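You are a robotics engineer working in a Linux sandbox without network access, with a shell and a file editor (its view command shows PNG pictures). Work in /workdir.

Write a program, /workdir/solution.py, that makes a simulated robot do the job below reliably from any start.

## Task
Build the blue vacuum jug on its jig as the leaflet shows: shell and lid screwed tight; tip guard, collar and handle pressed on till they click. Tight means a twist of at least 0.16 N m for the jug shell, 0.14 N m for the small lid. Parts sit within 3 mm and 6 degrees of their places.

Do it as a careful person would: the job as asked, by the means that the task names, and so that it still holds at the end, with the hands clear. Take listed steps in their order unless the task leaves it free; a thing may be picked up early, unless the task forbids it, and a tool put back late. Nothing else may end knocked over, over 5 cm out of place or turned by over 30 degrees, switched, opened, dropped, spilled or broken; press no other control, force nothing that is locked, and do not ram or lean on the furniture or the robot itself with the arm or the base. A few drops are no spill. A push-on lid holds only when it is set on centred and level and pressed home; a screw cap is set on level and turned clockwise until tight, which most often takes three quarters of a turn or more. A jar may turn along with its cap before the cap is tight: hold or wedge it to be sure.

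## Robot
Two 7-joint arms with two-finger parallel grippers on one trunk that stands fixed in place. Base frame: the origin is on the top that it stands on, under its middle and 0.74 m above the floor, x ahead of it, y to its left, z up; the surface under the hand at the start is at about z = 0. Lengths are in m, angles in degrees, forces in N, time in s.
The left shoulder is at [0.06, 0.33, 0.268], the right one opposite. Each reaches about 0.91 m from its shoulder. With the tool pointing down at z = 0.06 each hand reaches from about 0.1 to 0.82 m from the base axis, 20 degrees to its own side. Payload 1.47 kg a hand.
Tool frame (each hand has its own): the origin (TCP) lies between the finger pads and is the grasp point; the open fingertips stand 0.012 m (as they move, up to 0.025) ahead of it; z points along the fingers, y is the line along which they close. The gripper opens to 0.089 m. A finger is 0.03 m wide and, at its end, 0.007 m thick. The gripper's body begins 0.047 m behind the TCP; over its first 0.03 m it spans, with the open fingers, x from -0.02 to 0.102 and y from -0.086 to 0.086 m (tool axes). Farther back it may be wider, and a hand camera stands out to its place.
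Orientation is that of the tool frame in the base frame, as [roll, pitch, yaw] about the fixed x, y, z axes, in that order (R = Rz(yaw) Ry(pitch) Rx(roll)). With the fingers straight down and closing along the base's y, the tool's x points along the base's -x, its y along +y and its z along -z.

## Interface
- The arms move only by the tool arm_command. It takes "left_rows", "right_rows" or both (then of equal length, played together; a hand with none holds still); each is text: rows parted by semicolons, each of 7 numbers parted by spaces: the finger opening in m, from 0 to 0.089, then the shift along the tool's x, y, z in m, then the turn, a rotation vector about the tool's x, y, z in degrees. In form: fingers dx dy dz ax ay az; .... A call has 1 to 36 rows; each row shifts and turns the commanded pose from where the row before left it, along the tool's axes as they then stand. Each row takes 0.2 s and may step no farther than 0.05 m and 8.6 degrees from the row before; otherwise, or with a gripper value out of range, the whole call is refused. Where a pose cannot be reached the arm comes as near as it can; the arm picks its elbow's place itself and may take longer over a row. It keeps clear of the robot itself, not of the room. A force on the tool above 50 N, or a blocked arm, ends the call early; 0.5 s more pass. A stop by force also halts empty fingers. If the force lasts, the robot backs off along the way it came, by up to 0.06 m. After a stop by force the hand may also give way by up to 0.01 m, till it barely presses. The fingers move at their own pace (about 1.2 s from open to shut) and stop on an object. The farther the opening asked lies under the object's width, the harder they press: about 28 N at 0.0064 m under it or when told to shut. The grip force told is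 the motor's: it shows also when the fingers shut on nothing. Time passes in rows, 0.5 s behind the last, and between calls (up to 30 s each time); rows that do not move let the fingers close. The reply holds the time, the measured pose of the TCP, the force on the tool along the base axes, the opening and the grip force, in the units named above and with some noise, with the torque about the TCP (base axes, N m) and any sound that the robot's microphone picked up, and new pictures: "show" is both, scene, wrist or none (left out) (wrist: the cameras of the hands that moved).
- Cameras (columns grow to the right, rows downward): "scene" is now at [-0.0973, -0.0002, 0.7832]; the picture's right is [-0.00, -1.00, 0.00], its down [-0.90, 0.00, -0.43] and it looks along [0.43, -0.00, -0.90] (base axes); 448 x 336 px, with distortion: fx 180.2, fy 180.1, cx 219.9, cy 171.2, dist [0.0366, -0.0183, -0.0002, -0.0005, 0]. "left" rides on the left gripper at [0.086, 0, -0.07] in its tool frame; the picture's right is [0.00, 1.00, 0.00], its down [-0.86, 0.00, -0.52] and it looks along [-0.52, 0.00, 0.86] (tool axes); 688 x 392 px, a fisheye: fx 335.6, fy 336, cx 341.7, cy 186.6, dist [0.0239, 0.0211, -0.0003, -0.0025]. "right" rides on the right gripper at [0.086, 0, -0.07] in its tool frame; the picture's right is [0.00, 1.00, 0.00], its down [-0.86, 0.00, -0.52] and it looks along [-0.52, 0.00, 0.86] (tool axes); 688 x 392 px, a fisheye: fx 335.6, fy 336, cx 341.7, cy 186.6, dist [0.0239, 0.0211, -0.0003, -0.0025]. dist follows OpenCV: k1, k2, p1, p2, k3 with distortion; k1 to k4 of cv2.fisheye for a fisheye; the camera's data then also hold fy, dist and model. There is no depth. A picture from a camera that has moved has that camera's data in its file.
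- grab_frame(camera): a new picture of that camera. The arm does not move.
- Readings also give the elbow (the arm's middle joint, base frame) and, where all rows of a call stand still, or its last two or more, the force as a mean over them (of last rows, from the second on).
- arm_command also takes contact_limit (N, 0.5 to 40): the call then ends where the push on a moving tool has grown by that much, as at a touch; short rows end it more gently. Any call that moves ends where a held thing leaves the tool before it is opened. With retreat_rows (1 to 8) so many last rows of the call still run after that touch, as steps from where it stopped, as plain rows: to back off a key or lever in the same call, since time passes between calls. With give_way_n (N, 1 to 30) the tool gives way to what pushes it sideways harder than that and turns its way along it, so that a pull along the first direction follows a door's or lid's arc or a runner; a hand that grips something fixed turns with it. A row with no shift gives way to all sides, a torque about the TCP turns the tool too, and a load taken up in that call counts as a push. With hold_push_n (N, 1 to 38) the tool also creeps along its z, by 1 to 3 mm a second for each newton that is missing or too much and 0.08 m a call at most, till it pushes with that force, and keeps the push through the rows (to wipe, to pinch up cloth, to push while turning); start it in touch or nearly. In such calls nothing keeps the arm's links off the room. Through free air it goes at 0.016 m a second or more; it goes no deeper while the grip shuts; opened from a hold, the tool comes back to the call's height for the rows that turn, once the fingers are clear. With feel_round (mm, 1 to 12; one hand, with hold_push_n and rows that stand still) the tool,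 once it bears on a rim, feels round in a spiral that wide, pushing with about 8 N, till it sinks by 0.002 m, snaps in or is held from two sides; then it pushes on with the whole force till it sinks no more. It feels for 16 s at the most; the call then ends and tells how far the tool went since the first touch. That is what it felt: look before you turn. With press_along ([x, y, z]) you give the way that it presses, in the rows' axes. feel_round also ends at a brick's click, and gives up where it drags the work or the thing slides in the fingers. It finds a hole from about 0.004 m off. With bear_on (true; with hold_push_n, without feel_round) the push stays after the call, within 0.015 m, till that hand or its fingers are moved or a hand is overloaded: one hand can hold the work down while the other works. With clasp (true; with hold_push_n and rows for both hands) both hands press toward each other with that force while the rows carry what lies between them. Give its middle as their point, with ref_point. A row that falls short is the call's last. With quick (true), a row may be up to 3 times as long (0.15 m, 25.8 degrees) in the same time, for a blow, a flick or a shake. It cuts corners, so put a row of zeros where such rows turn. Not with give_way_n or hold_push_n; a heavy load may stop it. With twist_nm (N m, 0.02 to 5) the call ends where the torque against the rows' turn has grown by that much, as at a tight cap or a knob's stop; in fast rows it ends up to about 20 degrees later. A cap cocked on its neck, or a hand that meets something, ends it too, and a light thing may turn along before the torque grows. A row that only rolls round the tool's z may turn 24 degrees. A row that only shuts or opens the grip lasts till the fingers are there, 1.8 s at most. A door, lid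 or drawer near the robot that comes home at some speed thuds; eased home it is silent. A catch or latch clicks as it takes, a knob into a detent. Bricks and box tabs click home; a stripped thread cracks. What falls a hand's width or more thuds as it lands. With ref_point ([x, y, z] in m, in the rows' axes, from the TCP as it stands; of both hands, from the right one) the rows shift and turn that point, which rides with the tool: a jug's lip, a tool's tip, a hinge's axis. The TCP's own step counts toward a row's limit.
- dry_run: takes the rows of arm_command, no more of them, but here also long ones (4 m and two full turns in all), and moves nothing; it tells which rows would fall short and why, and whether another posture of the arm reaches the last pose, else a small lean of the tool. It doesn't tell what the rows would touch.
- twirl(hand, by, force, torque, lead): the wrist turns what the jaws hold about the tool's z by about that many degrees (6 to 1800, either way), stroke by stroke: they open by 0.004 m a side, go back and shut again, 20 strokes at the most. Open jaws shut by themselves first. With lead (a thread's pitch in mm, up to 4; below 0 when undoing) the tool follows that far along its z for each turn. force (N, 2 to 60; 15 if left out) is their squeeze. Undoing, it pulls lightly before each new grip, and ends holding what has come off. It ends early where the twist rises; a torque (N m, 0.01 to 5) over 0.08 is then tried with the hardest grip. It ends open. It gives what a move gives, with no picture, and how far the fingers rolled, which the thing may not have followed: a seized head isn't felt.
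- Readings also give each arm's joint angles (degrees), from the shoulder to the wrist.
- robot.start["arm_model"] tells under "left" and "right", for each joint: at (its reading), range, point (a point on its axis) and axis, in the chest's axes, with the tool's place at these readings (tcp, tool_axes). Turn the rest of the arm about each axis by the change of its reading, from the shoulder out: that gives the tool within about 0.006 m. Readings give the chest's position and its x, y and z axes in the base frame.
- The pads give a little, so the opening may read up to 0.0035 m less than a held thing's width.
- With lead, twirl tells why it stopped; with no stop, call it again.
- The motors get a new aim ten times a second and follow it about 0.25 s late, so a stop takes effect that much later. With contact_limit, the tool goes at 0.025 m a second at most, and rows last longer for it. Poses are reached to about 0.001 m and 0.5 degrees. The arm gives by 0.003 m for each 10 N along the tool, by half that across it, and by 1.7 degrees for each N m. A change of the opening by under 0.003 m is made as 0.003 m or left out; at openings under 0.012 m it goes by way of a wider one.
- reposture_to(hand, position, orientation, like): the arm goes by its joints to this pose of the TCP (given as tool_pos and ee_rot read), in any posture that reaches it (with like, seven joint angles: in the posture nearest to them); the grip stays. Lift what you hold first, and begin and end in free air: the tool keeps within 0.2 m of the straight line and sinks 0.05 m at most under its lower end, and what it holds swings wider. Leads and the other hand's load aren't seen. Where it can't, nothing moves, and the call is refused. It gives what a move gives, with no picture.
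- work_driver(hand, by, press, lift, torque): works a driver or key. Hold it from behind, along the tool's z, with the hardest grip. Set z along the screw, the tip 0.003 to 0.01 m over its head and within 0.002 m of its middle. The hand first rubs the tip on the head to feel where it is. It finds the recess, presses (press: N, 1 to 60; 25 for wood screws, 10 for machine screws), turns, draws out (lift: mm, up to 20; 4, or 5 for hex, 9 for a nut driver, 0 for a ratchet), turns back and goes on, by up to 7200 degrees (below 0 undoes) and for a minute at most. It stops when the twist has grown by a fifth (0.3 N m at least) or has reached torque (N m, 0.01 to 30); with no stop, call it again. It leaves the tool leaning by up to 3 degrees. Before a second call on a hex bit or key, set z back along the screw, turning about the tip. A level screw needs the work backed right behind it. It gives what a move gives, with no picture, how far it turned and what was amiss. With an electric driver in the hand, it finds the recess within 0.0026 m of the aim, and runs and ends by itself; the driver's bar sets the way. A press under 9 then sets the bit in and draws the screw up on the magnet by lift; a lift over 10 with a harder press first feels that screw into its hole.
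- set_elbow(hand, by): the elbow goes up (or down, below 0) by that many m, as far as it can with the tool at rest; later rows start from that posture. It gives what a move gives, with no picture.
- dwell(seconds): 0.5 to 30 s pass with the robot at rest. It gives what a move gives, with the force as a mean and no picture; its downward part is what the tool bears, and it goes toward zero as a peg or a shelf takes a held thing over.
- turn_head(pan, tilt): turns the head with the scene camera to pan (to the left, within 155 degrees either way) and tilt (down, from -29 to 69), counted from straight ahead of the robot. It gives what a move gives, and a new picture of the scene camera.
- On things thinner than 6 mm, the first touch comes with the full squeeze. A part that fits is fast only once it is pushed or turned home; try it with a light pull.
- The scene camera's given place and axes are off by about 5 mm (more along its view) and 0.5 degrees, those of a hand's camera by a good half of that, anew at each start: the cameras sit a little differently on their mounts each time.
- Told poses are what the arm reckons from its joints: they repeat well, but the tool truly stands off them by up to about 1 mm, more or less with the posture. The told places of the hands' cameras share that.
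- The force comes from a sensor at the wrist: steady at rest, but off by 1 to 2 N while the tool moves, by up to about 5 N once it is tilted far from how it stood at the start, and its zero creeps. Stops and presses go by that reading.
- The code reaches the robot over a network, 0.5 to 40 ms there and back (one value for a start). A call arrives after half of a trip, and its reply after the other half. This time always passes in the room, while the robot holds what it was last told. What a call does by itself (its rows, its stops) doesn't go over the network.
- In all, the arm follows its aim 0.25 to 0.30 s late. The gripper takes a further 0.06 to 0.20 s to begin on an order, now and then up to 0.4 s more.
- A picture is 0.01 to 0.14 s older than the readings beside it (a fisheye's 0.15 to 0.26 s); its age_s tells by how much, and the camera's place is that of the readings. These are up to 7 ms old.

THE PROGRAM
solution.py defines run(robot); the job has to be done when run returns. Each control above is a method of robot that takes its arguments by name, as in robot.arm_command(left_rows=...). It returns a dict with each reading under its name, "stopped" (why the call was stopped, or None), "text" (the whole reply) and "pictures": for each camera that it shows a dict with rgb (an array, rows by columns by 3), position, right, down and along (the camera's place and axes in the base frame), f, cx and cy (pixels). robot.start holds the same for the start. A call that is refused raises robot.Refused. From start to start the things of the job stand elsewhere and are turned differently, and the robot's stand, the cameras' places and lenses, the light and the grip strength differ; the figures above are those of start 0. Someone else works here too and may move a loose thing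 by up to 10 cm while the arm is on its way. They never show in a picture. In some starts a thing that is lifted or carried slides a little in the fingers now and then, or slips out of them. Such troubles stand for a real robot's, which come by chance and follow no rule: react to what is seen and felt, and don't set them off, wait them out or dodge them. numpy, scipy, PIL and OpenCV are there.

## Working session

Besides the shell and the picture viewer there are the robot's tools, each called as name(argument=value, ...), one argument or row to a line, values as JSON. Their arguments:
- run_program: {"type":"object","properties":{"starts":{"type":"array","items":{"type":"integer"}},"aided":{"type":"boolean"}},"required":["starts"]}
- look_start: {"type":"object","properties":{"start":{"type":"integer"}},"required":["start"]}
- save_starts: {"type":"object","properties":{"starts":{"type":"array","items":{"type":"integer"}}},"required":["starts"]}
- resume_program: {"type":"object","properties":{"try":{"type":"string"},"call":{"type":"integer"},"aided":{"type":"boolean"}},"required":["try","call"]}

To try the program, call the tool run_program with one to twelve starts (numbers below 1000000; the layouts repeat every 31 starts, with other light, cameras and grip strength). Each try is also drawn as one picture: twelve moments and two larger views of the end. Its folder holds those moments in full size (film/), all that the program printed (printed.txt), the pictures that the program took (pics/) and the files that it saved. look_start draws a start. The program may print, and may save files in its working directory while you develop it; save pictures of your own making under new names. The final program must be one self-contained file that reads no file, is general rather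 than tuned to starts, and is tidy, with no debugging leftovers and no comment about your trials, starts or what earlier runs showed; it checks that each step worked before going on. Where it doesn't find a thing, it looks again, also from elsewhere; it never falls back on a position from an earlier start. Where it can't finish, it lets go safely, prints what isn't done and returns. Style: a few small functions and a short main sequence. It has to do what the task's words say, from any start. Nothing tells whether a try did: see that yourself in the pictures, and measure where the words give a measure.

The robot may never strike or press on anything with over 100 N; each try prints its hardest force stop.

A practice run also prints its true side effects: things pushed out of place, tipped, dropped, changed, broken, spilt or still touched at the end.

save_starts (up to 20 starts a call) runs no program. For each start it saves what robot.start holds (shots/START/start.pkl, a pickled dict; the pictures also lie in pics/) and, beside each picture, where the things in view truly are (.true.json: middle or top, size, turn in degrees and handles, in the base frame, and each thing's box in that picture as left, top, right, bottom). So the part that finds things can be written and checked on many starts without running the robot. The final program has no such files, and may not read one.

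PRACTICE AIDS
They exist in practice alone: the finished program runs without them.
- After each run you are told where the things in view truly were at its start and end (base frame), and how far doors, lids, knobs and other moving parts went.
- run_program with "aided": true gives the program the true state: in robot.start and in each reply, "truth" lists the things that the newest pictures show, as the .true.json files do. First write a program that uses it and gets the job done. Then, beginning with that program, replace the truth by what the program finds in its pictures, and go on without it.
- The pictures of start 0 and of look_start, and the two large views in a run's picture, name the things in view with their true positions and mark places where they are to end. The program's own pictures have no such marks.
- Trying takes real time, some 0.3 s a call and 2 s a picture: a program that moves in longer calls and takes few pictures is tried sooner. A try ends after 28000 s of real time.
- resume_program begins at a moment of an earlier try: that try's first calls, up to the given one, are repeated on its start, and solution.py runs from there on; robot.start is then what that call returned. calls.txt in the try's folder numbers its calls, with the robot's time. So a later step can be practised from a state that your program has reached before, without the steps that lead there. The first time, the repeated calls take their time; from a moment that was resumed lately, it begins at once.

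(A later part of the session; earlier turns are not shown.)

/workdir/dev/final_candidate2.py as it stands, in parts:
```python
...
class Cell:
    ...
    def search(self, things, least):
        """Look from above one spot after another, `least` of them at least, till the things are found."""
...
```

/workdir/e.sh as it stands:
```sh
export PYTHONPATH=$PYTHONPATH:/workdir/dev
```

```bash
cd /workdir && cat src/5_cell.py; ls runs/090_start423/pics | tr '\n' ' '; cat dev/sheet.py
```

```text
# ---------------------------------------------------------------- the work cell

SEARCH_ORDER = [JIG, LEAFLET, SHELL, GASKET, RING, STRAINER, LID, COLLAR, CAP, CUSHION, GUARD, STAND, LINER, CUP]
OVERVIEWS = [(0.30, 0.10), (0.30, -0.10), (0.30, 0.38), (0.30, -0.34), (0.47, 0.36), (0.17, 0.12), (0.47, -0.34),
             (0.36, 0.50), (0.17, -0.14), (0.42, 0.0), (0.55, 0.44), (0.55, -0.44), (0.20, 0.48), (0.20, -0.48)]
TILES, TILE = list(itertools.product((0.12, 0.36, 0.58), (-0.46, -0.15, 0.15, 0.46))), np.array([0.16, 0.16, 0.015])
HEAD_POLE = cylinder(Pose([-0.01, 0, 0]), 0.06, 0, 0.9)
HALF_BENCH = 0.63


class Cell:
    """The robot with its latest readings, and where the things on its bench are known to be. `in_work` is the part
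    whose place would be in doubt after a trouble, and `engaged` the one that is caught in the jug but not yet home."""

    def __init__(self, robot):
        self.robot, self.readings = robot, dict(robot.start)
        self.arms = [Arm(self, "left"), Arm(self, "right")]
        self.where, self.last = {}, {}
        self.missing = set(SEARCH_ORDER)
        self.built, self.in_work, self.engaged = [], None, None
        self.heard, self.stopped_at = "", None
        centres, radii = self.arms[0].chain.balls(self.arms[0].joints[None], hand_balls(OPEN))
        self.wall = max(HALF_BENCH - 0.1, (centres[..., 1] + radii).max() + 0.01)

    def call(self, name, **arguments):
        try:
            reply = getattr(self.robot, name)(**arguments)
        except self.robot.Refused as refusal:
            raise Trouble(f"{name} is refused ({refusal})") from refusal
        self.readings.update(reply)
        self.heard += "".join(line for line in reply["text"].splitlines() if line.startswith("heard"))
        return reply

    def enter(self, thing, pose):
        """Note where a thing is. The stand is found with the handle on it."""
        self.where[thing] = pose
        self.missing.discard(thing)
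        if thing is STAND:
            self.where[HANDLE] = pose @ ON_STAND

    def lose(self, thing):
        """The thing is no longer known to be where it was."""
        if thing in self.where:
            self.last[thing] = self.where.pop(thing)
        self.missing.add(thing)

    def other(self, arm):
        return self.arms[arm is self.arms[0]]

    def solids(self, skip=(), where=None):
        """What an arm has to keep clear of. While things are missing, that is all the space they could fill."""
        solids = [thing.solid(pose) for thing, pose in (where or self.where).items() if thing not in skip]
        wall = self.where[JIG].p[1] + HALF_BENCH if JIG in self.where else self.wall
        solids += [HEAD_POLE, lambda points: wall - points[..., 1]]
        if self.missing:
            span = max(thing.span for thing in self.missing) + 0.01
            solids += [cylinder(self.where[part], 0.05, 0, part.shape.height + span) for part in self.built]
            solids.append(lambda points: points[..., 2] - span)
        return solids

    def blinds(self, *but):
        return [thing.solid(pose) for thing, pose in self.where.items() if thing not in but]

    def park(self, arm):
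        """Bring an arm to its rest, unless it holds something."""
        rests = [Pose([x, y * arm.outward, 0.36], tool_down(0)) for x, y in ((0.33, 0.36), (0.38, 0.30))]
        for _ in range(3):
            if arm.load or any(norm(arm.pose.p - rest.p) < 0.01 or arm.go([[rest]]) for rest in rests):
                return
            arm.withdraw()
        raise Trouble(f"the {arm.side} arm finds no way to its rest")

    def park_both(self):
        for arm in sorted(self.arms, key=lambda arm: arm.pose.p[2]):
            self.park(arm)

    def overview(self, spot, views):
        """Add a picture from above that spot to the views, if a hand gets there."""
        arm = self.arms[bool(spot[1] < 0)]
        self.park(self.other(arm))
        for lean in (-31, -15, -45):
            tools = [tool_down(yaw, lean) for yaw in (0, 180)]
            if arm.go([[Pose([*spot, 0] - R @ CAMERA.apply(0.45 * UP), R)] for R in tools]):
                views.append(arm.look())
                for thing in self.where:
                    self.mark(thing, views[-1:])
                return

    def search(self, things, least):
        """Look from above one spot after another, `least` of them at least, till the things are found."""
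        views = []
        for spot in OVERVIEWS:
            self.overview(spot, views)
            if len(views) >= least and self.identify(things, views):
                break
        self.park_both()
        if not self.missing.isdisjoint([JIG, LEAFLET]):
            raise Trouble("the jig or the leaflet is not found")

    def mark(self, thing, views):
        for view in views:
            if thing is LEAFLET:
                view.blinds.append(thing.solid(self.where[thing]))
            elif thing is not CUP:
                view.claim(thing.shape, self.where[thing])

    def hints(self, thing):
        """Places worth a look for a thing that others may hide: the cup under the liner, the leaflet behind the jig."""
        if thing is CUP and LINER in self.where:
            return [Pose(self.where[LINER].p * [1, 1, 0])]
        if thing is LEAFLET and JIG in self.where:
            return [Pose(self.where[JIG].p + [0.19, aside, 0]) for aside in (-0.08, 0, 0.08)]
        return []

    def identify(self, things, views):
        """Enter those of the missing things that the views show; tells whether that was all of them."""
        for thing in [thing for thing in things if thing in self.missing]:
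            hints = self.hints(thing)
            pose = find(thing, views, hints)
            if pose and min(norm((thing.middle(pose) - view.pose.p)[:2]) for view in views) > 0.2:
                self.overview(thing.middle(pose)[:2], views)
                pose = find(thing, views, hints)
            if pose:
                self.enter(thing, thing.settled(pose))
                self.mark(thing, views)
        return self.missing.isdisjoint(things)

    def mask(self, view):
        """Leave the arms' columns and the known things on the bench out of a picture."""
        for arm in self.arms:
            view.claim(COLUMN, Pose(arm.shoulder * [1, 1, 0]))
        for thing, pose in self.where.items():
            if thing not in (JIG, *self.built):
                (view.claim if thing in (LEAFLET, SHELL, LINER, HANDLE) else view.discount)(thing.shape, pose)
        return view

    def look_around(self, point, distance):
        """Pictures of a place from up to four sides; from lower down if one hand looks at what the other holds."""
        views, arms = [], sorted((arm for arm in self.arms if not arm.load), key=lambda arm: norm(arm.shoulder - point))
        leans = (0, -15) if len(arms) == 2 else (35, 15, 0)
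        for yaw in heading(point - arms[0].shoulder) + np.array([-135, -45, 45, 135]):
            tools = [tool_down(yaw + aside, lean) for lean in leans for aside in (0, -20, 20)]
            for arm, away in itertools.product(arms, distance + np.array([0, 0.05, 0.1, 0.18])):
                self.park(self.other(arm))
                if arm.go([[Pose(point - R @ CAMERA.apply([0, -0.1 * away, away]), R)] for R in tools]):
                    if arm.opening < OPEN:
                        arm.fingers(OPEN)
                    views.append(arm.look(self.blinds()))
                    views[-1].claim(hand_shape(arm.width), arm.pose)
                    break
        return views

    def review(self, parts):
        """Where a hand was stopped, something may have been moved into its way: see which parts are still in place."""
        if self.stopped_at is not None:
            place, self.stopped_at = self.stopped_at * [1, 1, 0], None
            views = self.look_around(place, 0.25)
            self.park_both()
            for part in [part for part in parts if part in self.where and views]:
                if confirm(part, self.where[part], views)[0] < 0.55 * part.least(self.where[part]):
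                    self.lose(part)

    def scan(self, thing, middle, half, hints):
        """The rating and the pose of what looks most like the thing, with its lowest point in a box."""
        views = [self.mask(view) for view in self.look_around(middle + thing.span / 4 * UP, 0.2 + half[0] / 3)]
        if len(views) < 2:
            return 0, None
        poses = [view.locate(thing, hint, 0.003) for hint in hints for view in views]
        poses += hunt(thing, views, np.maximum(middle - half, [-1, -1, 0]), middle + half)
        poses = [fit_all(thing.shape, pose, views) for pose in poses]
        solids = [*self.blinds(STAND, LEAFLET), lambda points: points[..., 2]]
        return max(((rating(thing, pose, views, solids), pose) for pose in poses), key=lambda rated: rated[0])

    def recover(self, thing, places=()):
        """Hunt for a thing that may lie any way up: in the places given as (middle, half size, poses worth a try),
        then near where it last was, then all over the bench. What looks like it gets a closer look."""
        jig = self.where[JIG]
        last = thing.middle(self.last.get(thing, jig))[:2]
        spots = [last, *sorted(np.array(TILES) + [0, jig.p[1]], key=lambda spot: norm(spot - last))]
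        best, found = 0.6 * thing.likely, None
        for middle, half, hints in [*places, *((np.append(spot, TILE[2]), TILE, []) for spot in spots)]:
            score, pose = self.scan(thing, middle, half, hints)
            if score > 0.6 * thing.likely:
                lowest = thing.middle(pose) - thing.shape.depth(pose.R) * UP
                closer = self.scan(thing, lowest, np.array([0.015, 0.015, 0.006]), [pose])
                score, pose = closer if closer[0] > 0.75 * score else (0.75 * score, pose)
            if score > best:
                best, found = score, pose
            if best > thing.likely:
                break
        self.park_both()
        if not found:
            raise Trouble(f"the {thing.name} is not found")
        self.enter(thing, thing.settled(found))

    def study_jig(self, arm, stations):
        """Pictures of the jig from the stations, each given as a heading and a height of the tool."""
        self.park(self.other(arm))
        jig, views = self.where[JIG], []
        for yaw, height in stations:
            yaw += heading(jig.p - arm.shoulder)
            for up in (0, 0.03, 0.08):
                if arm.go([[Pose(jig.p + (height + up) * UP, tool_down(yaw + d))] for d in (0, -20, 20)]):
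                    views.append(arm.look(self.blinds(JIG)))
                    break
        return views

    def get_ready(self):
        """Find all things, and find out how each hand's camera sits on its mount."""
        for arm in self.arms:
            arm.rise(0.38 - arm.pose.p[2])
        self.search([JIG, LEAFLET], least=2)
        views = {arm: self.study_jig(arm, [(-45, 0.2), (135, 0.2)]) for arm in self.arms}
        for arm in self.arms:
            arm.mount, self.where[JIG] = calibrate(views[arm], self.where[JIG])
        self.lose(LEAFLET)
        self.search(SEARCH_ORDER, least=4)
        for thing in [thing for thing in SEARCH_ORDER if thing in self.missing]:
            self.recover(thing)
        for arm in self.arms:
            views[arm] += self.study_jig(arm, [(90, 0.075), (-90, 0.075)])
            arm.mount, self.where[JIG] = calibrate(views[arm], self.where[JIG])
000_left.json 000_left.png 000_right.json 000_right.png 000_scene.json 000_scene.png 011_left.json 011_left.png 020_right.json 020_right.png 028_left.json 028_left.png 033_left.json 033_left.png 039_right.json 039_right.png 044_right.json 044_right.png 052_left.json 052_left.png 061_right.json 061_right.png 071_left.json 071_left.png 082_right.json 082_right.png 089_left.json 089_left.png 095_left.json 095_left.png 099_left.json 099_left.png 104_right.json 104_right.png 108_right.json 108_right.png 116_right.json 116_right.png 122_right.json 122_right.png 125_right.json 125_right.png 141_right.json 141_right.png 157_left.json 157_left.png 161_left.json 161_left.png 164_left.json 164_left.png 176_left.json 176_left.png 186_left.json 186_left.png 193_right.json 193_right.png 198_right.json 198_right.png 201_right.json 201_right.png 207_right.json 207_right.png 223_right.json 223_right.png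 231_left.json 231_left.png 235_left.json 235_left.png 238_left.json 238_left.png 251_left.json 251_left.png 270_left.json 270_left.png 277_left.json 277_left.png 281_left.json 281_left.png 284_left.json 284_left.png 293_left.json 293_left.png 301_left.json 301_left.png 309_right.json 309_right.png 313_right.json 313_right.png 329_left.json 329_left.png 332_left.json 332_left.png 335_left.json 335_left.png 338_left.json 338_left.png 344_left.json 344_left.png 347_left.json 347_left.png 350_left.json 350_left.png 353_left.json 353_left.png 361_left.json 361_left.png 367_left.json 367_left.png 371_left.json 371_left.png 381_left.json 381_left.png 388_left.json 388_left.png 395_right.json 395_right.png 399_right.json 399_right.png 402_right.json 402_right.png 413_right.json 413_right.png 418_right.json 418_right.png 474_right.json 474_right.png 482_left.json 482_left.png 486_left.json 486_left.png 491_left.json 491_left.png 500_left.json 500_left.png 509_left.json 509_left.png 516_left.json 516_left.png 521_left.json 521_left.png 524_left.json 524_left.png 533_left.json 533_left.png 553_left.json 553_left.png 561_left.json 561_left.png 565_left.json 565_left.png 568_left.json 568_left.png 584_left.json 584_left.png 604_left.json 604_left.png 611_right.json 611_right.png 615_right.json 615_right.png 618_right.json 618_right.png 628_right.json 628_right.png 635_right.json 635_right.png 642_right.json 642_right.png 646_right.json 646_right.png 649_right.json 649_right.png 662_right.json 662_right.png 708_right.json 708_right.png import glob,json,sys,numpy as np
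from PIL import Image,ImageDraw
run,a,b=sys.argv[1],int(sys.argv[2]),int(sys.argv[3])
n=lambda f:int(f.split('/')[-1].split('_')[0])
fs=[f for f in sorted(glob.glob(f'/workdir/runs/{run}/pics/*.png'),key=n) if a<n(f)<b]
W,H=344,196
im=Image.new('RGB',(W*5,H*((len(fs)+4)//5)))
for i,f in enumerate(fs):
    p=Image.open(f).resize((W,H)); ImageDraw.Draw(p).text((3,3),f.split('/')[-1],fill='yellow'); im.paste(p,(i%5*W,i//5*H))
im.save('/tmp/a.png'); print(im.size,len(fs))
```

```bash
cd /workdir && . ./e.sh && python dev/sheet.py 090_start423 480 720 && cat runs/090_start423/pics/553_left.json && ls dev | tr '\n' ' '
```

```text
(1720, 980) 25
{"position": [0.2815, 0.1974, 0.3346], "right": [1.0, -0.0088, -0.002], "down": [-0.0065, -0.8547, 0.5191], "along": [-0.0063, -0.5191, -0.8547], "f": 335.6, "cx": 341.7, "cy": 186.6, "fy": 336.0, "dist": [0.0239, 0.0211, -0.0003, -0.0025], "model": "fisheye", "age_s": 0.208}__pycache__ asm2.pkl asm3.pkl asm4.pkl asm5.pkl asm6.pkl asm7.pkl asm8.pkl axis.json axis.py base.py close26.pkl cn.sh data data_old det.py drops.py exp.py final.py final_candidate.py final_candidate2.py fit.py guard15.json hand.pkl harness.py hfit.py hunt.py inject.py jug.py jug_old.py kin.py lc.sh lg.sh line_eval.py lk.py models.py plantest.py plot.py probe.pkl reach.py refit_eval.py res.sh rescan.py rf.py sheet.py show10.pkl show22.pkl show22b.pkl st.py sub.py t1.py t10.py t11.py t2.py t20.py t3.py t4.py t40.py t41.py t42.py t43.py t5.py t50.py t51.py t52.py t53.py t54.py t55.py t56.py t57.py t58.py t59.py t6.py t60.py t61.py t62.py t63.py t64.py t7.py t8.py t9.py t9p.py tab.py tleaf.py tleaf2.py w_inj.py wrapper.py x10.py x11.py x12.py x13.py x14.py x15.py x16.py x17.py x18.py x19.py x20.py x21.py x22.py x7.py x8.py x9.py x_cush.py 
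```

View /tmp/a.png

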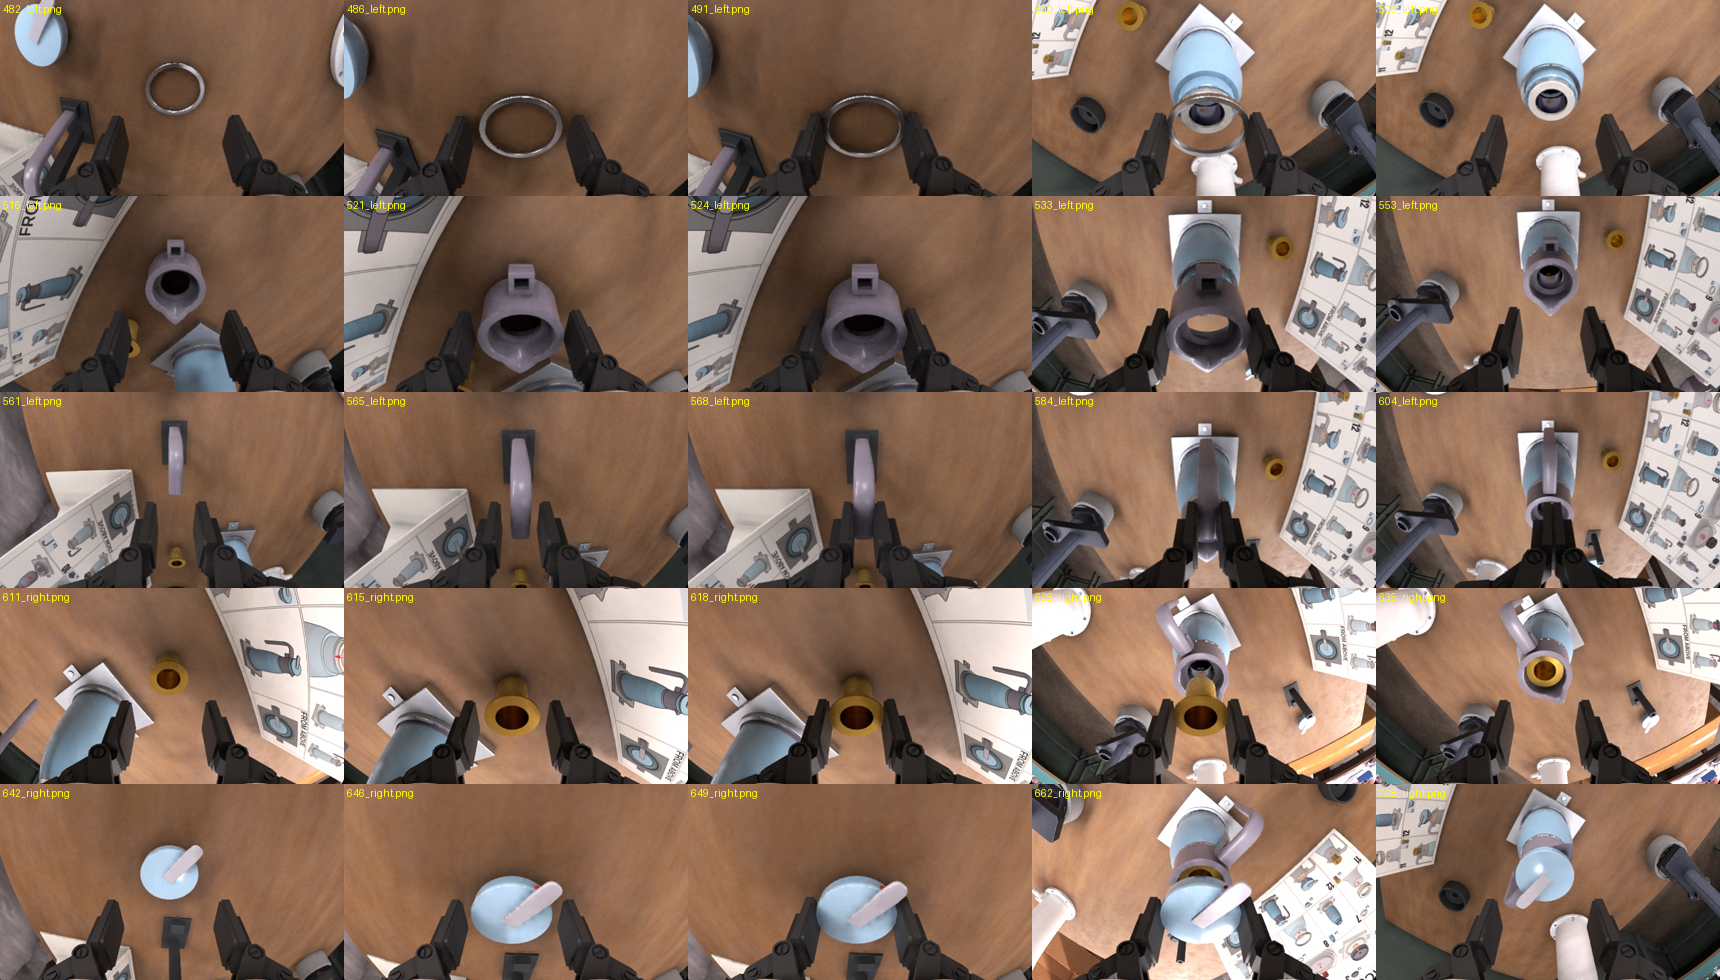

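```bash
cd /workdir && cat dev/t60.py | head -40; cat dev/harness.py; cat dev/wrapper.py; cat dev/cn.sh; cat e.sh
```

```text
from lk import *
import json
from PIL import Image
D='/workdir/runs/089_start404/pics/'
def pic(n,s):
    p=json.load(open(f'{D}{n:03d}_{s}.json')); p['rgb']=np.array(Image.open(f'{D}{n:03d}_{s}.png').convert('RGB')); return p
def view(n,s,mount,bl=()):
    p=pic(n,s); V=View(p,mount,[]); tool=V.told@CAMERA.inverse(); V.blinds=[hand_shape(OPEN).at(tool),*bl]; V.rgb=p['rgb']; V.tool=tool; return V
def sets404():
    mount,jig=calibrate([view(n,'left',Pose()) for n in (25,30,93,99)],Pose([0.28,0.11,0]))
    W={JIG:jig,**{s.part:s.seats(jig)[0] for s in STEPS[:6]}}
    c=Cell.__new__(Cell); c.where=W; c.built=[s.part for s in STEPS[:6]]
    for ns in ((743,746,749,752),(757,760,762,765),(778,781,784,787),(792,795,797,800)):
        Vs=[view(n,'left',mount,c.blinds()) for n in ns]
        for V in Vs: V.claim(hand_shape(OPEN),V.tool)
        yield '404 F',RING,c,Vs
def setsold():
    for run,n,th,tag in (('064_start222',446,GASKET,'T tilt'),('064_start222',586,RING,'T'),('064_start226',1030,STRAINER,'T'),('068_start224',742,GASKET,'F'),('069_start310',433,RING,'T'),('073_start311',686,STRAINER,'F'),('073_start311',868,STRAINER,'F'),('084_start344',366,GASKET,'T'),('084_start348',535,STRAINER,'F'),('087_start389',361,CUSHION,'T')):
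        Vs,cs=zip(*[masked(run,k) for k in looks(run,n-22,n)[-4:]])
        yield run+' '+tag,th,cs[0],list(Vs)
def test(tag,th,c,Vs):
    step=STEP_OF[th]; seat=step.seats(c.where[JIG])[0]
    half=np.array([0.04,0.04,(step.clear+0.02-step.home)/2]); middle=seat.p+(half[2]+th.shape.middle[2]-th.shape.depth(seat.R))*UP
    poses=[V.locate(th,seat,0.003) for V in Vs]+hunt(th,Vs,middle-half,middle+half)
    poses=[fit_all(th.shape,p,Vs) for p in poses]
    solids=[*c.blinds(STAND,LEAFLET),lambda p:p[...,2]]
    r=[(rating(th,p,Vs,solids),agreed(th,p,Vs)) for p in poses]
    for V in Vs:
        for b in c.built: V.discount(b.shape,c.where[b])
    r2=[agreed(th,p,Vs) for p in poses]
    print(tag,th.name)
    for i in np.argsort([-x[0]-0.01*x[1] for x in r])[:3]:
        print('    rating %.2f agreed %.2f -> %.2f'%(*r[i],r2[i]),((th.middle(poses[i])-th.middle(seat))*1000).round(1),'t%.0f'%poses[i].tilt,[round(float(V.outline(th.shape,poses[i])[2]),2) for V in Vs])
    i=np.argmax([x[0]+0.01*x[1] for x in r]); return overlay(Vs[0],th.shape,poses[i],n=330,pad=1.5)
if __name__=='__main__':
    show([test(*s) for s in itertools.chain(sets404(),setsold())],5)
"""dev wrapper: logs calls, keeps pictures and states"""
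import sys,os,pickle,time,traceback,functools
sys.path.insert(0,'/workdir/dev')
import jug
from jug import *
np.set_printoptions(precision=4,suppress=True,linewidth=200)
HAND=['left']; T0=time.time(); N=[0]; PICS=[]; TRUTH={}
NM={CAP:'small base cap',GUARD:'tip guard',CUSHION:'rubber cushion',LINER:'glass liner',GASKET:'neck gasket',SHELL:'jug shell',RING:'trim ring',COLLAR:'spout collar',STRAINER:'short strainer',LID:'small lid',HANDLE:'jug handle'}
ALL={t.name:t for t in [*SEARCH_ORDER,HANDLE]}
def log(*a): print(f'{N[0]:3d} {time.time()-T0:4.0f}s',*a,file=open('log.txt','a'))
TROUBLES=[]; LIMIT=[8]
def _print(*a):
    log('PRINT',*a); print(*a)
    if 'moving' not in a[0] and 'giving' not in a[0] and ':' in a[0]: TROUBLES.append(a[0])
    if 'not found' in a[0] or TROUBLES.count(a[0])>=3 or len(TROUBLES)>LIMIT[0]: raise SystemError('dev abort')
jug.print=_print
def fmt(p): return 'None' if p is None else f'{(p.p*1000).round(1)} t{p.tilt:.1f} y{p.yaw:.1f}'
def vs(th,p):
    t=TRUTH.get(NM.get(th))
    if t is None or p is None: return ''
    c=np.array(t['centre']); m=th.middle(p)
    if th is HANDLE: m=p.apply([0,0,0.0645])
    return f"| err {((m-c)*1000).round(1)} truth t{t['tilt']} y{t['yaw']}"
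_call=Cell.call
def call(s,name,**kw):
    try: r=_call(s,name,**kw)
    except s.robot.Refused as e: log('   REFUSED',name,kw.get('position'),np.round(kw.get('like',0)),e); raise
    N[0]+=1
    h=HAND[0]=kw.get('hand') or ('left' if 'left_rows' in kw else 'right' if 'right_rows' in kw else HAND[0])
    extra=[l for l in r['text'].split('\n') if not l.startswith(('t:','left','right','chest','head','stops so'))]
    rows=kw.get(h+'_rows','')
    log('   .',name[:3],h[0],rows.count(';')+1,{k:v for k,v in kw.items() if not k.endswith('rows') and k not in('like','position','orientation','hand')} or '',r.get('t'),r.get(h+'_tool_pos'),r.get(h+'_ee_rot'),'q7',r[h+'_joint angles'][6],'F',r.get(h+'_force'),'M',r.get(h+'_moment'),'w',r.get(h+'_grip_width'),r.get(h+'_gripper_force'),extra or '')
    if r.get('pictures'):
        TRUTH.clear(); TRUTH.update({t['name']:t for t in r.get('truth') or []})
        p=dict(r['pictures'][h]); p['rgb']=cv2.imencode('.png',p['rgb'])[1]; a=s.arms[h=='right']
        os.makedirs('looks',exist_ok=True)
        pickle.dump(dict(pic=p,truth=dict(TRUTH),side=h,width=a.width,tool=a.pose,mount=a.mount,where={k.name:v for k,v in s.where.items()},load=a.load and (a.load.part.name,a.load.pose,a.load.sighting),built=[t.name for t in s.built],by=next(f.name for f in traceback.extract_stack()[::-1] if f.name not in('call','follow','wait','look'))),open(f'looks/{N[0]:04d}.pkl','wb'))
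    return r
Cell.call=call
SHARES=[]
_ag=View.agreement
def ag(s,*a,**k):
    r=_ag(s,*a,**k); SHARES.append(round(float(r),2)); return r
View.agreement=ag
def wrap_(owner,name,after):
    f=getattr(owner,name)
    @functools.wraps(f)
    def g(*a,**k):
        SHARES.clear(); t=time.time()
        try: r=f(*a,**k)
        except Trouble as e: log(name,'TROUBLE',e,SHARES[-4:]); raise
        log(name,after(r,*a,**k)); return r
    setattr(owner,name,g)
wrap_(jug,'find',lambda r,th,v,h=():f'{th.name} n={len(v)} {fmt(r)} {[(round(float(d[0]),2),round(float(d[1]),2)) for d in jug.DEBUG]}' if hasattr(jug,'DEBUG') else f'{th.name} n={len(v)} {fmt(r)}')
wrap_(jug,'calibrate',lambda r,v,j:f'n={len(v)} {fmt(r[0])} jig {fmt(r[1])} {SHARES[-4:]}')
wrap_(jug,'close_look',lambda r,c,a,p,*x:f'{p.name} {SHARES} {fmt(c.where.get(p))} {vs(p,c.where.get(p))}')
_rl=jug.refit_load
def rl(arm,view):
    b=arm.load.pose; SHARES.clear()
    try: return _rl(arm,view)
    finally:
        pt=arm.load.part; log('refit',pt.name,SHARES,'moved',((pt.middle(arm.load.pose)-pt.middle(b))*1000).round(1),Rotation.from_matrix(arm.load.pose.R@b.R.T).as_rotvec(degrees=True).round(1),vs(pt,arm.load_pose))
jug.refit_load=rl
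wrap_(jug,'line_up',lambda r,c,a,s,seat:f'{SHARES[-1:]} {fmt(r)} shift {((r.p-seat.p)*1000).round(1)}')
wrap_(jug,'watch_handle',lambda r,c,a:f'{SHARES} {fmt(a.load_pose)} {vs(HANDLE,a.load_pose)}')
wrap_(jug,'lower',lambda r,a,*x,**k:f'{r*1000:.1f}')
_fit=jug.fit_all; LAST=[None]
def fit(*a,**k): LAST[0]=_fit(*a,**k); return LAST[0]
jug.fit_all=fit
RATED=[]
_rt=jug.rating
def rt(*a): r=_rt(*a); RATED.append(round(float(r),2)); return r
jug.rating=rt
def scanned(r,c,th,m,h,hints):
    x=sorted(RATED)[::-1][:4]; RATED.clear(); return f'{th.name} at {m.round(2)} h{h[0]} {x} {fmt(r[1])} {vs(th,r[1])}'
wrap_(Cell,'scan',scanned)
wrap_(Cell,'recover',lambda r,c,th,*a:f'{th.name} {fmt(c.where[th])}')
wrap_(jug,'inspect',lambda r,c,a,s,seat:f'{s.part.name} {r} {SHARES} {fmt(seat.inverse()@LAST[0])} {vs(s.part,LAST[0])}')
wrap_(jug,'restage',lambda r,c,s:f'{s.part.name} {r} {fmt(c.where.get(s.part))}')
_take=jug.take
def take(c,ch):
    a,l,q=ch[0]; log('take',l.part.name,a.side,'lean',round(180-l.pose.tilt),'rest',round(l.rest.tilt),round(l.rest.p[2]*1000),'cost',round(l.cost,1),q.round()); return _take(c,ch)
jug.take=take
def state(c): return dict(where={k.name:v for k,v in c.where.items()},built=[t.name for t in c.built],mounts=[a.mount for a in c.arms],n=N[0],model=c.robot.start['arm_model'],chest=c.robot.start['chest position'])
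_install=jug.install
def install(c,step):
    log('=== STEP',step.part.name); pickle.dump(state(c),open(f'state_{N[0]}.pkl','wb'))
    return _install(c,step)
jug.install=install
class RB:
    def __init__(s,robot,S): s._r=robot; s.start={**robot.start,'arm_model':S['model'],'chest position':S['chest']}
    def __getattr__(s,n): return getattr(s._r,n)
def resume(robot,path,lost={}):
    S=pickle.load(open(path,'rb')); N[0]=S['n']
    def ready(c):
        c.where={ALL[k]:v for k,v in S['where'].items()}; c.built=[ALL[k] for k in S['built']]; c.missing=set()
        for a,m in zip(c.arms,S['mounts']): a.mount=m; a.opening=a.width
        for k,p in lost.items(): c.where[ALL[k]]=Pose(p); c.lose(ALL[k])
    Cell.get_ready=ready; inst=jug.install
    jug.install=lambda c,s: None if s.part in c.built else inst(c,s)
    go(RB(robot,S))
def go(robot):
    try: jug.run(robot)
    except Exception as e: log(traceback.format_exc()); print('EXC',repr(e)[:200])
    log('END')
import sys; sys.path.insert(0,'/workdir/dev')
import harness
def run(robot): harness.go(robot)
#!/bin/sh
# usage: cn.sh run N -> number in calls.txt of the harness's call N
d=$(ls -d /workdir/runs/$1*|head -1)
t=$(grep -E "^ *$2 +[0-9]+s +\. " $d/log.txt | head -1 | sed -E 's/\{[^}]*\}//' | awk '{for(i=7;i<=NF;i++) if($i ~ /^[0-9]+\.[0-9]$/){print $i; exit}}')
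grep -B1 -A1 " $t s " $d/calls.txt
export PYTHONPATH=$PYTHONPATH:/workdir/dev
```

```bash
cd /workdir && cat > dev/t65.py <<'EOF'
import glob,sys,numpy as np
for run in sorted(glob.glob('/workdir/runs/089_*')+glob.glob('/workdir/runs/090_*')):
    rows=[l.split() for l in open(run+'/calls.txt')]
    rows=[(int(r[0]),float(r[1]),r[3]) for r in rows if r[0].isdigit()]
    out=[];n=0
    for a,b in zip(rows,rows[1:]):
        if b[2]=='arm_command' and 0.6<b[1]-a[1]<0.95: n+=1
        else:
            if n>=7: out.append((a[0]-n+1,n))
            n=0
    print(run[-12:],out)
EOF
. ./e.sh; python dev/t65.py
```

```text
089_start400 [(172, 9), (187, 8), (360, 24), (514, 8), (596, 19)]
089_start401 [(577, 26), (725, 7), (810, 21)]
089_start402 [(311, 7), (485, 21), (627, 7), (707, 8), (716, 13)]
089_start403 [(185, 7), (198, 9), (368, 20), (389, 8), (651, 23)]
089_start404 [(610, 22), (847, 8), (980, 25)]
089_start405 [(259, 7), (440, 22), (581, 8), (674, 22)]
089_start406 [(610, 20), (829, 21)]
089_start407 [(420, 22), (564, 8), (657, 23)]
089_start408 [(443, 24), (781, 22)]
089_start409 [(211, 7), (577, 22), (939, 22)]
089_start410 [(218, 8), (232, 8), (403, 25), (635, 21)]
089_start411 [(235, 8), (250, 8), (469, 28), (691, 20)]
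090_start412 [(481, 22), (716, 23)]
090_start413 [(373, 23), (644, 21)]
090_start414 [(256, 8), (428, 25), (660, 21)]
090_start415 [(402, 24), (708, 23)]
090_start416 [(425, 24), (566, 8), (648, 22)]
090_start417 [(233, 7), (418, 25), (655, 27)]
090_start418 [(184, 7), (197, 7), (369, 11), (381, 15), (519, 7), (604, 21)]
090_start419 [(235, 7), (426, 24), (587, 9), (669, 21)]
090_start420 [(422, 22), (774, 19)]
090_start421 [(285, 7), (513, 23), (789, 21)]
090_start422 [(170, 8), (185, 8), (354, 22), (580, 21)]
090_start423 [(181, 7), (405, 21), (545, 8), (625, 28)]
```

```bash
cd /workdir && cat > dev/t66.py <<'EOF'
import glob,sys,re,numpy as np
for run in sorted(sum([glob.glob(f'/workdir/runs/{p}*') for p in sys.argv[1:]],[])):
    L=open(run+'/log.txt').read().splitlines(); step=None; out={}
    for l in L:
        m=re.search(r'=== STEP (.*)',l)
        if m: step=m.group(1)
        if step in('shell','lid') and 'hold_push_n\': 5' in l:
            M=re.search(r"M \[([^\]]*)\]",l).group(1).split(','); g=re.search(r" w (\S+) (\S+)",l)
            out.setdefault(step,[]).append(('T' if 'twist_nm' in l else '')+'%d'%round(abs(float(M[2]))*100))
            out[step+'g']=g.group(2)
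    print(run[-12:])
    for k in('shell','lid'): print('   ',k,out.get(k+'g'),' '.join(out.get(k,[])))
EOF
. ./e.sh; python dev/t66.py 086 087
```

```text
086_start368
    shell 27.4 T3 T4 T4 T0 9 13 15 12 17 16 18 22 22 24 25 26 27 28 28 30 29 28 31 31 30 29 41
    lid 27.3 T2 T2 T4 2 10 9 12 17 15 17 18 20 20 21 23 23 23 23 23 23 23 26 43
086_start369
    shell 16.7 T4 T3 T4 T1 7 13 15 15 17 17 19 21 20 21 24 24 25 26 28 27 29 29 30 30 29 30 28 37
    lid 17.2 T2 T3 4 14 15 15 12 15 16 18 18 20 20 22 22 23 23 25 25 24 24 25 25 38
086_start370
    shell 27.1 T1 T1 T2 T5 4 9 10 13 16 17 18 19 20 21 22 23 25 26 26 27 26 27 27 28 28 39
    lid 27.8 T0 T1 T5 4 8 10 11 8 14 15 11 17 17 18 19 19 21 21 21 21 22 22 21 28 37
086_start371
    shell 21.5 T4 T4 T3 T1 13 14 14 14 14 17 18 20 17 21 24 24 24 26 26 28 29 30 30 29 31 30 30 30 40
    lid None 
086_start372
    shell 15.5 T2 T4 T3 T0 4 11 16 11 16 12 19 22 23 24 25 24 26 27 27 27 20 20 16 15 17 27 28 29 30 30 29 29 30 30 41
    lid 16.4 T4 T3 T3 10 14 16 17 18 20 21 21 23 23 24 26 26 26 27 27 27 26 40
086_start373
    shell 21.4 T2 T0 T1 T4 6 10 12 13 9 13 12 16 16 18 18 20 21 22 24 24 24 26 26 28 28 28 28 29 29 33 54
    lid 22.5 T3 T2 T3 4 10 14 14 13 16 16 18 19 19 20 20 22 22 24 24 24 25 25 25 25 28 49
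086_start374
    shell 16.8 T3 T3 T5 T0 8 14 10 16 19 17 21 21 23 25 25 26 28 28 29 28 28 28 29 29 30 34 41
    lid 17.1 T3 T2 T2 11 17 19 13 16 16 13 17 19 21 21 21 23 23 24 25 22 24 24 22 39
086_start375
    shell 26.9 T2 0 0 1 2 4 3 0 1 3 4 2 4 4 4 3 4 4 3 5 1 2 1 1 3 3 2 4 3 3 3 2 3 2 3 3 3 3 3 3 4 2 3 2 3 3 3 2 3 3 3 3 2 3 2 3 4 2 2 2 2 2 3 2 3 3 2 2 3 2 3 3 2 3 3 2 3 2 2 3 2 3 3 3 4 3 2 3 3 3 2 2 3 2 2 2 3 3 2 3 3 T3 T2 T2 5 10 12 12 14 13 15 16 19 19 20 21 22 23 18 24 26 26 29 29 29 29 29 29 29 41
    lid None 
086_start376
    shell 17.2 T6 T5 T5 T0 5 15 19 20 21 23 24 25 26 27 28 29 30 32 32 32 33 32 32 32 32 36 40
    lid 16.7 T0 T1 T5 4 14 15 13 15 15 14 18 17 20 20 22 22 23 23 22 23 24 23 22 39
086_start377
    shell 21.6 T1 T3 T1 T2 9 12 15 13 13 11 15 17 18 20 20 21 22 23 25 25 27 29 29 29 29 30 28 37
    lid 24.2 T2 T1 T3 11 12 17 11 16 18 19 19 21 22 22 24 24 24 24 23 24 24 74
086_start378
    shell 21.4 T5 T4 T4 T1 9 15 8 13 18 20 21 21 22 23 25 24 27 27 28 29 30 30 30 31 31 30 45
    lid 16.8 T3 T2 6 13 12 18 16 19 21 22 22 23 23 24 25 26 26 26 26 25 26 39
086_start379
    shell 21.9 T1 T1 T1 T4 5 7 11 8 12 10 13 14 15 16 18 18 20 21 22 21 24 25 24 26 26 26 26 26 38
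    lid 20.9 T2 T2 T4 7 13 14 14 14 16 16 17 18 18 20 21 23 22 22 24 23 24 23 23 38
087_start380
    shell 24.0 T2 T2 T1 T6 3 9 11 10 13 13 15 16 16 17 18 20 21 21 23 23 24 25 25 26 27 28 28 28 28 30 37
    lid 21.9 T2 T6 9 7 7 10 13 16 17 18 18 21 21 22 23 25 24 25 24 24 24 24 39
087_start381
    shell 14.9 T3 T3 T2 T5 4 10 13 16 13 18 21 22 24 24 26 27 27 28 27 27 29 26 28 26 25 24 19 19 20 15 27 27 28 30 48
    lid 16.0 T1 T1 T3 10 14 13 13 14 15 16 17 18 19 20 21 21 23 22 23 23 23 23 23 46
087_start382
    shell 22.1 T2 T3 T2 T0 6 11 14 16 15 18 20 19 20 21 22 24 26 25 27 27 30 29 29 29 28 30 36
    lid 27.2 T1 T3 2 9 15 12 17 10 17 19 9 22 22 21 22 24 23 23 25 23 24 24 37
087_start383
    shell 27.4 T4 T3 T3 T1 8 17 12 12 16 7 20 21 23 24 25 26 27 29 29 30 30 30 30 31 30 61
    lid 27.5 T3 T3 T5 5 14 13 16 14 18 18 19 20 20 21 22 23 23 24 24 21 23 24 39
087_start384
    shell 23.7 T4 T3 T3 T2 10 14 15 16 16 19 19 19 21 21 23 24 25 27 27 28 22 30 30 30 30 29 32 37
    lid 24.4 T2 T2 T5 9 15 16 16 16 16 19 19 20 21 23 23 24 24 25 25 24 26 25 40
087_start385
    shell 16.5 T6 T3 T6 T0 12 16 17 13 18 19 22 23 24 25 26 27 27 29 29 31 32 31 31 32 31 32 31 37 46
    lid 16.6 T5 T5 T0 10 13 19 16 19 20 20 20 23 22 25 24 25 27 28 28 26 27 26 27 43
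087_start386
    shell 15.2 T2 T3 T2 T2 10 10 14 18 19 19 19 18 21 22 22 25 25 26 28 29 29 30 30 30 30 29 29 32 46
    lid 16.7 T2 T2 T4 11 13 13 15 16 16 17 17 18 19 21 22 22 23 24 24 25 24 25 25 24 52
087_start387
    shell 26.5 T3 T2 T2 T1 2 12 16 11 18 12 18 19 21 22 21 25 25 25 26 27 28 30 29 29 29 30 28 44
    lid 27.2 T2 T5 6 10 11 13 13 14 15 11 18 19 19 20 21 21 23 23 24 24 24 25 23 24 42
087_start388
    shell 22.1 T3 T3 T4 T3 6 12 15 16 17 19 20 21 23 24 25 26 27 28 29 30 30 30 30 30 30 57
    lid None 
087_start389
    shell 21.7 T3 T3 T4 T1 7 9 15 14 14 12 18 20 21 22 23 24 25 27 27 27 29 30 30 31 30 31 30 30 42
    lid 16.3 T2 T3 5 12 12 13 13 14 14 16 13 18 19 20 20 21 22 23 24 25 25 25 25 24 25 37
087_start390
    shell 17.0 T3 T4 T1 T2 8 13 10 16 17 20 21 22 23 25 26 27 26 28 28 29 30 31 30 30 31 30 35 33 37
    lid 16.9 T1 T1 T6 7 13 9 13 7 14 16 17 17 18 18 20 20 23 23 23 23 23 23 22 23 36
087_start391
    shell 15.3 T3 T5 T4 T1 10 12 16 14 20 22 23 24 26 26 27 27 29 30 30 29 33 30 31 28 31 30 30 27 26 21 21 21 13 20 28 37
    lid 16.4 T2 T3 T4 6 13 15 16 15 17 19 20 21 22 23 24 24 25 25 24 21 25 25 45
```

```bash
cd /workdir && cp dev/wrapper.py solution.py
```

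```text
(no output)
```

run_program(
  starts=[417,423],
  aided=true,
)

```text
start 417: the program ran to its end; ended at 984 s after 689 calls; force stops 1, the hardest at 50 N; side effects: none; picture: runs/091_start417/film.png
truly, at the start (base frame, m): small base cap middle [0.325, 0.287, 0.01], turned -95.0 degrees; rubber cushion middle [0.165, 0.473, 0.006], turned 32.0 degrees; glass liner middle [0.414, 0.488, 0.068], turned -117.0 degrees; neck gasket middle [0.291, 0.561, 0.006], turned 89.0 degrees; trim ring middle [0.347, -0.375, 0.002], turned 138.0 degrees; short strainer middle [0.168, 0.203, 0.021], turned -24.0 degrees; tip guard middle [0.442, 0.233, 0.006], turned -170.0 degrees; jug shell middle [0.418, 0.104, 0.043], turned 28.0 degrees; spout collar middle [0.303, -0.059, 0.018], turned -126.0 degrees; jug handle middle [0.415, -0.151, 0.064], turned 90.0 degrees; small lid middle [0.12, -0.205, 0.016], turned 28.0 degrees; leaflet middle [0.584, 0.11, 0.133], turned -90.0 degrees
truly, at the end (base frame, m): small base cap middle [0.28, 0.11, 0.022], turned -155.0 degrees; trim ring middle [0.281, 0.11, 0.146], turned -164.0 degrees; jug shell middle [0.28, 0.11, 0.092], turned 34.0 degrees; spout collar middle [0.28, 0.111, 0.167], turned -91.0 degrees; jug handle middle [0.281, 0.168, 0.132], turned -91.0 degrees; small lid middle [0.28, 0.117, 0.188], turned -91.0 degrees; leaflet middle [0.584, 0.11, 0.133], turned -90.0 degrees
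moving the cushion to a free place
moving the shell to a free place
moving the lid to a free place
the jug is built

start 423: the program ran to its end; ended at 2635 s after 1789 calls; force stops 0; side effects: asm handle is still touched; picture: runs/091_start423/film.png
truly, at the start (base frame, m): small base cap middle [0.419, 0.516, 0.01], turned 102.0 degrees; rubber cushion middle [0.285, 0.578, 0.006], turned 25.0 degrees; glass liner middle [0.314, 0.457, 0.068], turned -5.0 degrees; neck gasket middle [0.222, 0.343, 0.006], turned 35.0 degrees; trim ring middle [0.297, -0.217, 0.002], turned -27.0 degrees; short strainer middle [0.408, 0.122, 0.021], turned -108.0 degrees; tip guard middle [0.225, 0.225, 0.006], turned 103.0 degrees; jug shell middle [0.381, 0.294, 0.042], turned 66.0 degrees; spout collar middle [0.406, 0.021, 0.018], turned 128.0 degrees; jug handle middle [0.415, -0.151, 0.064], turned 90.0 degrees; small lid middle [0.43, -0.271, 0.016], turned 55.0 degrees; leaflet middle [0.584, 0.11, 0.133], turned -90.0 degrees
truly, at the end (base frame, m): small base cap middle [0.28, 0.11, 0.022], turned 26.0 degrees; glass liner middle [0.279, 0.111, 0.094], turned -50.0 degrees; neck gasket middle [0.28, 0.111, 0.159], turned -4.0 degrees; trim ring middle [0.28, 0.11, 0.146], turned 3.0 degrees; short strainer middle [0.408, 0.122, 0.021], turned -108.0 degrees; jug shell middle [0.28, 0.11, 0.092], turned -178.0 degrees; spout collar middle [0.28, 0.111, 0.167], turned -90.0 degrees; jug handle middle [0.419, -0.146, 0.073], turned 90.0 degrees; small lid middle [0.43, -0.271, 0.016], turned 55.0 degrees; leaflet middle [0.584, 0.11, 0.133], turned -90.0 degrees
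moving the shell to a free place
tip guard: the fingers stand at 6.7 mm, not at 14.8
liner: the left hand did not get there (stopped in row 4 (left hand): the held thing left the tool; the commanded pose is now the measured one)
handle: the left hand did not get there (stopped (left hand): the held thing left the tool; the commanded pose is now the measured one)
moving the handle to a free place
handle: the left hand did not get there (stopped (left hand): the held thing left the tool; the commanded pose is now the measured one)
moving the handle to a free place
moving the handle to a free place
handle: the right hand did not get there (it fell short)
handle: it is not where it was
moving the handle to a free place
handle: it stays 9 mm too high
handle: it stays 10 mm too high
handle: it stays 8 mm too high
EXC SystemError('dev abort')
```

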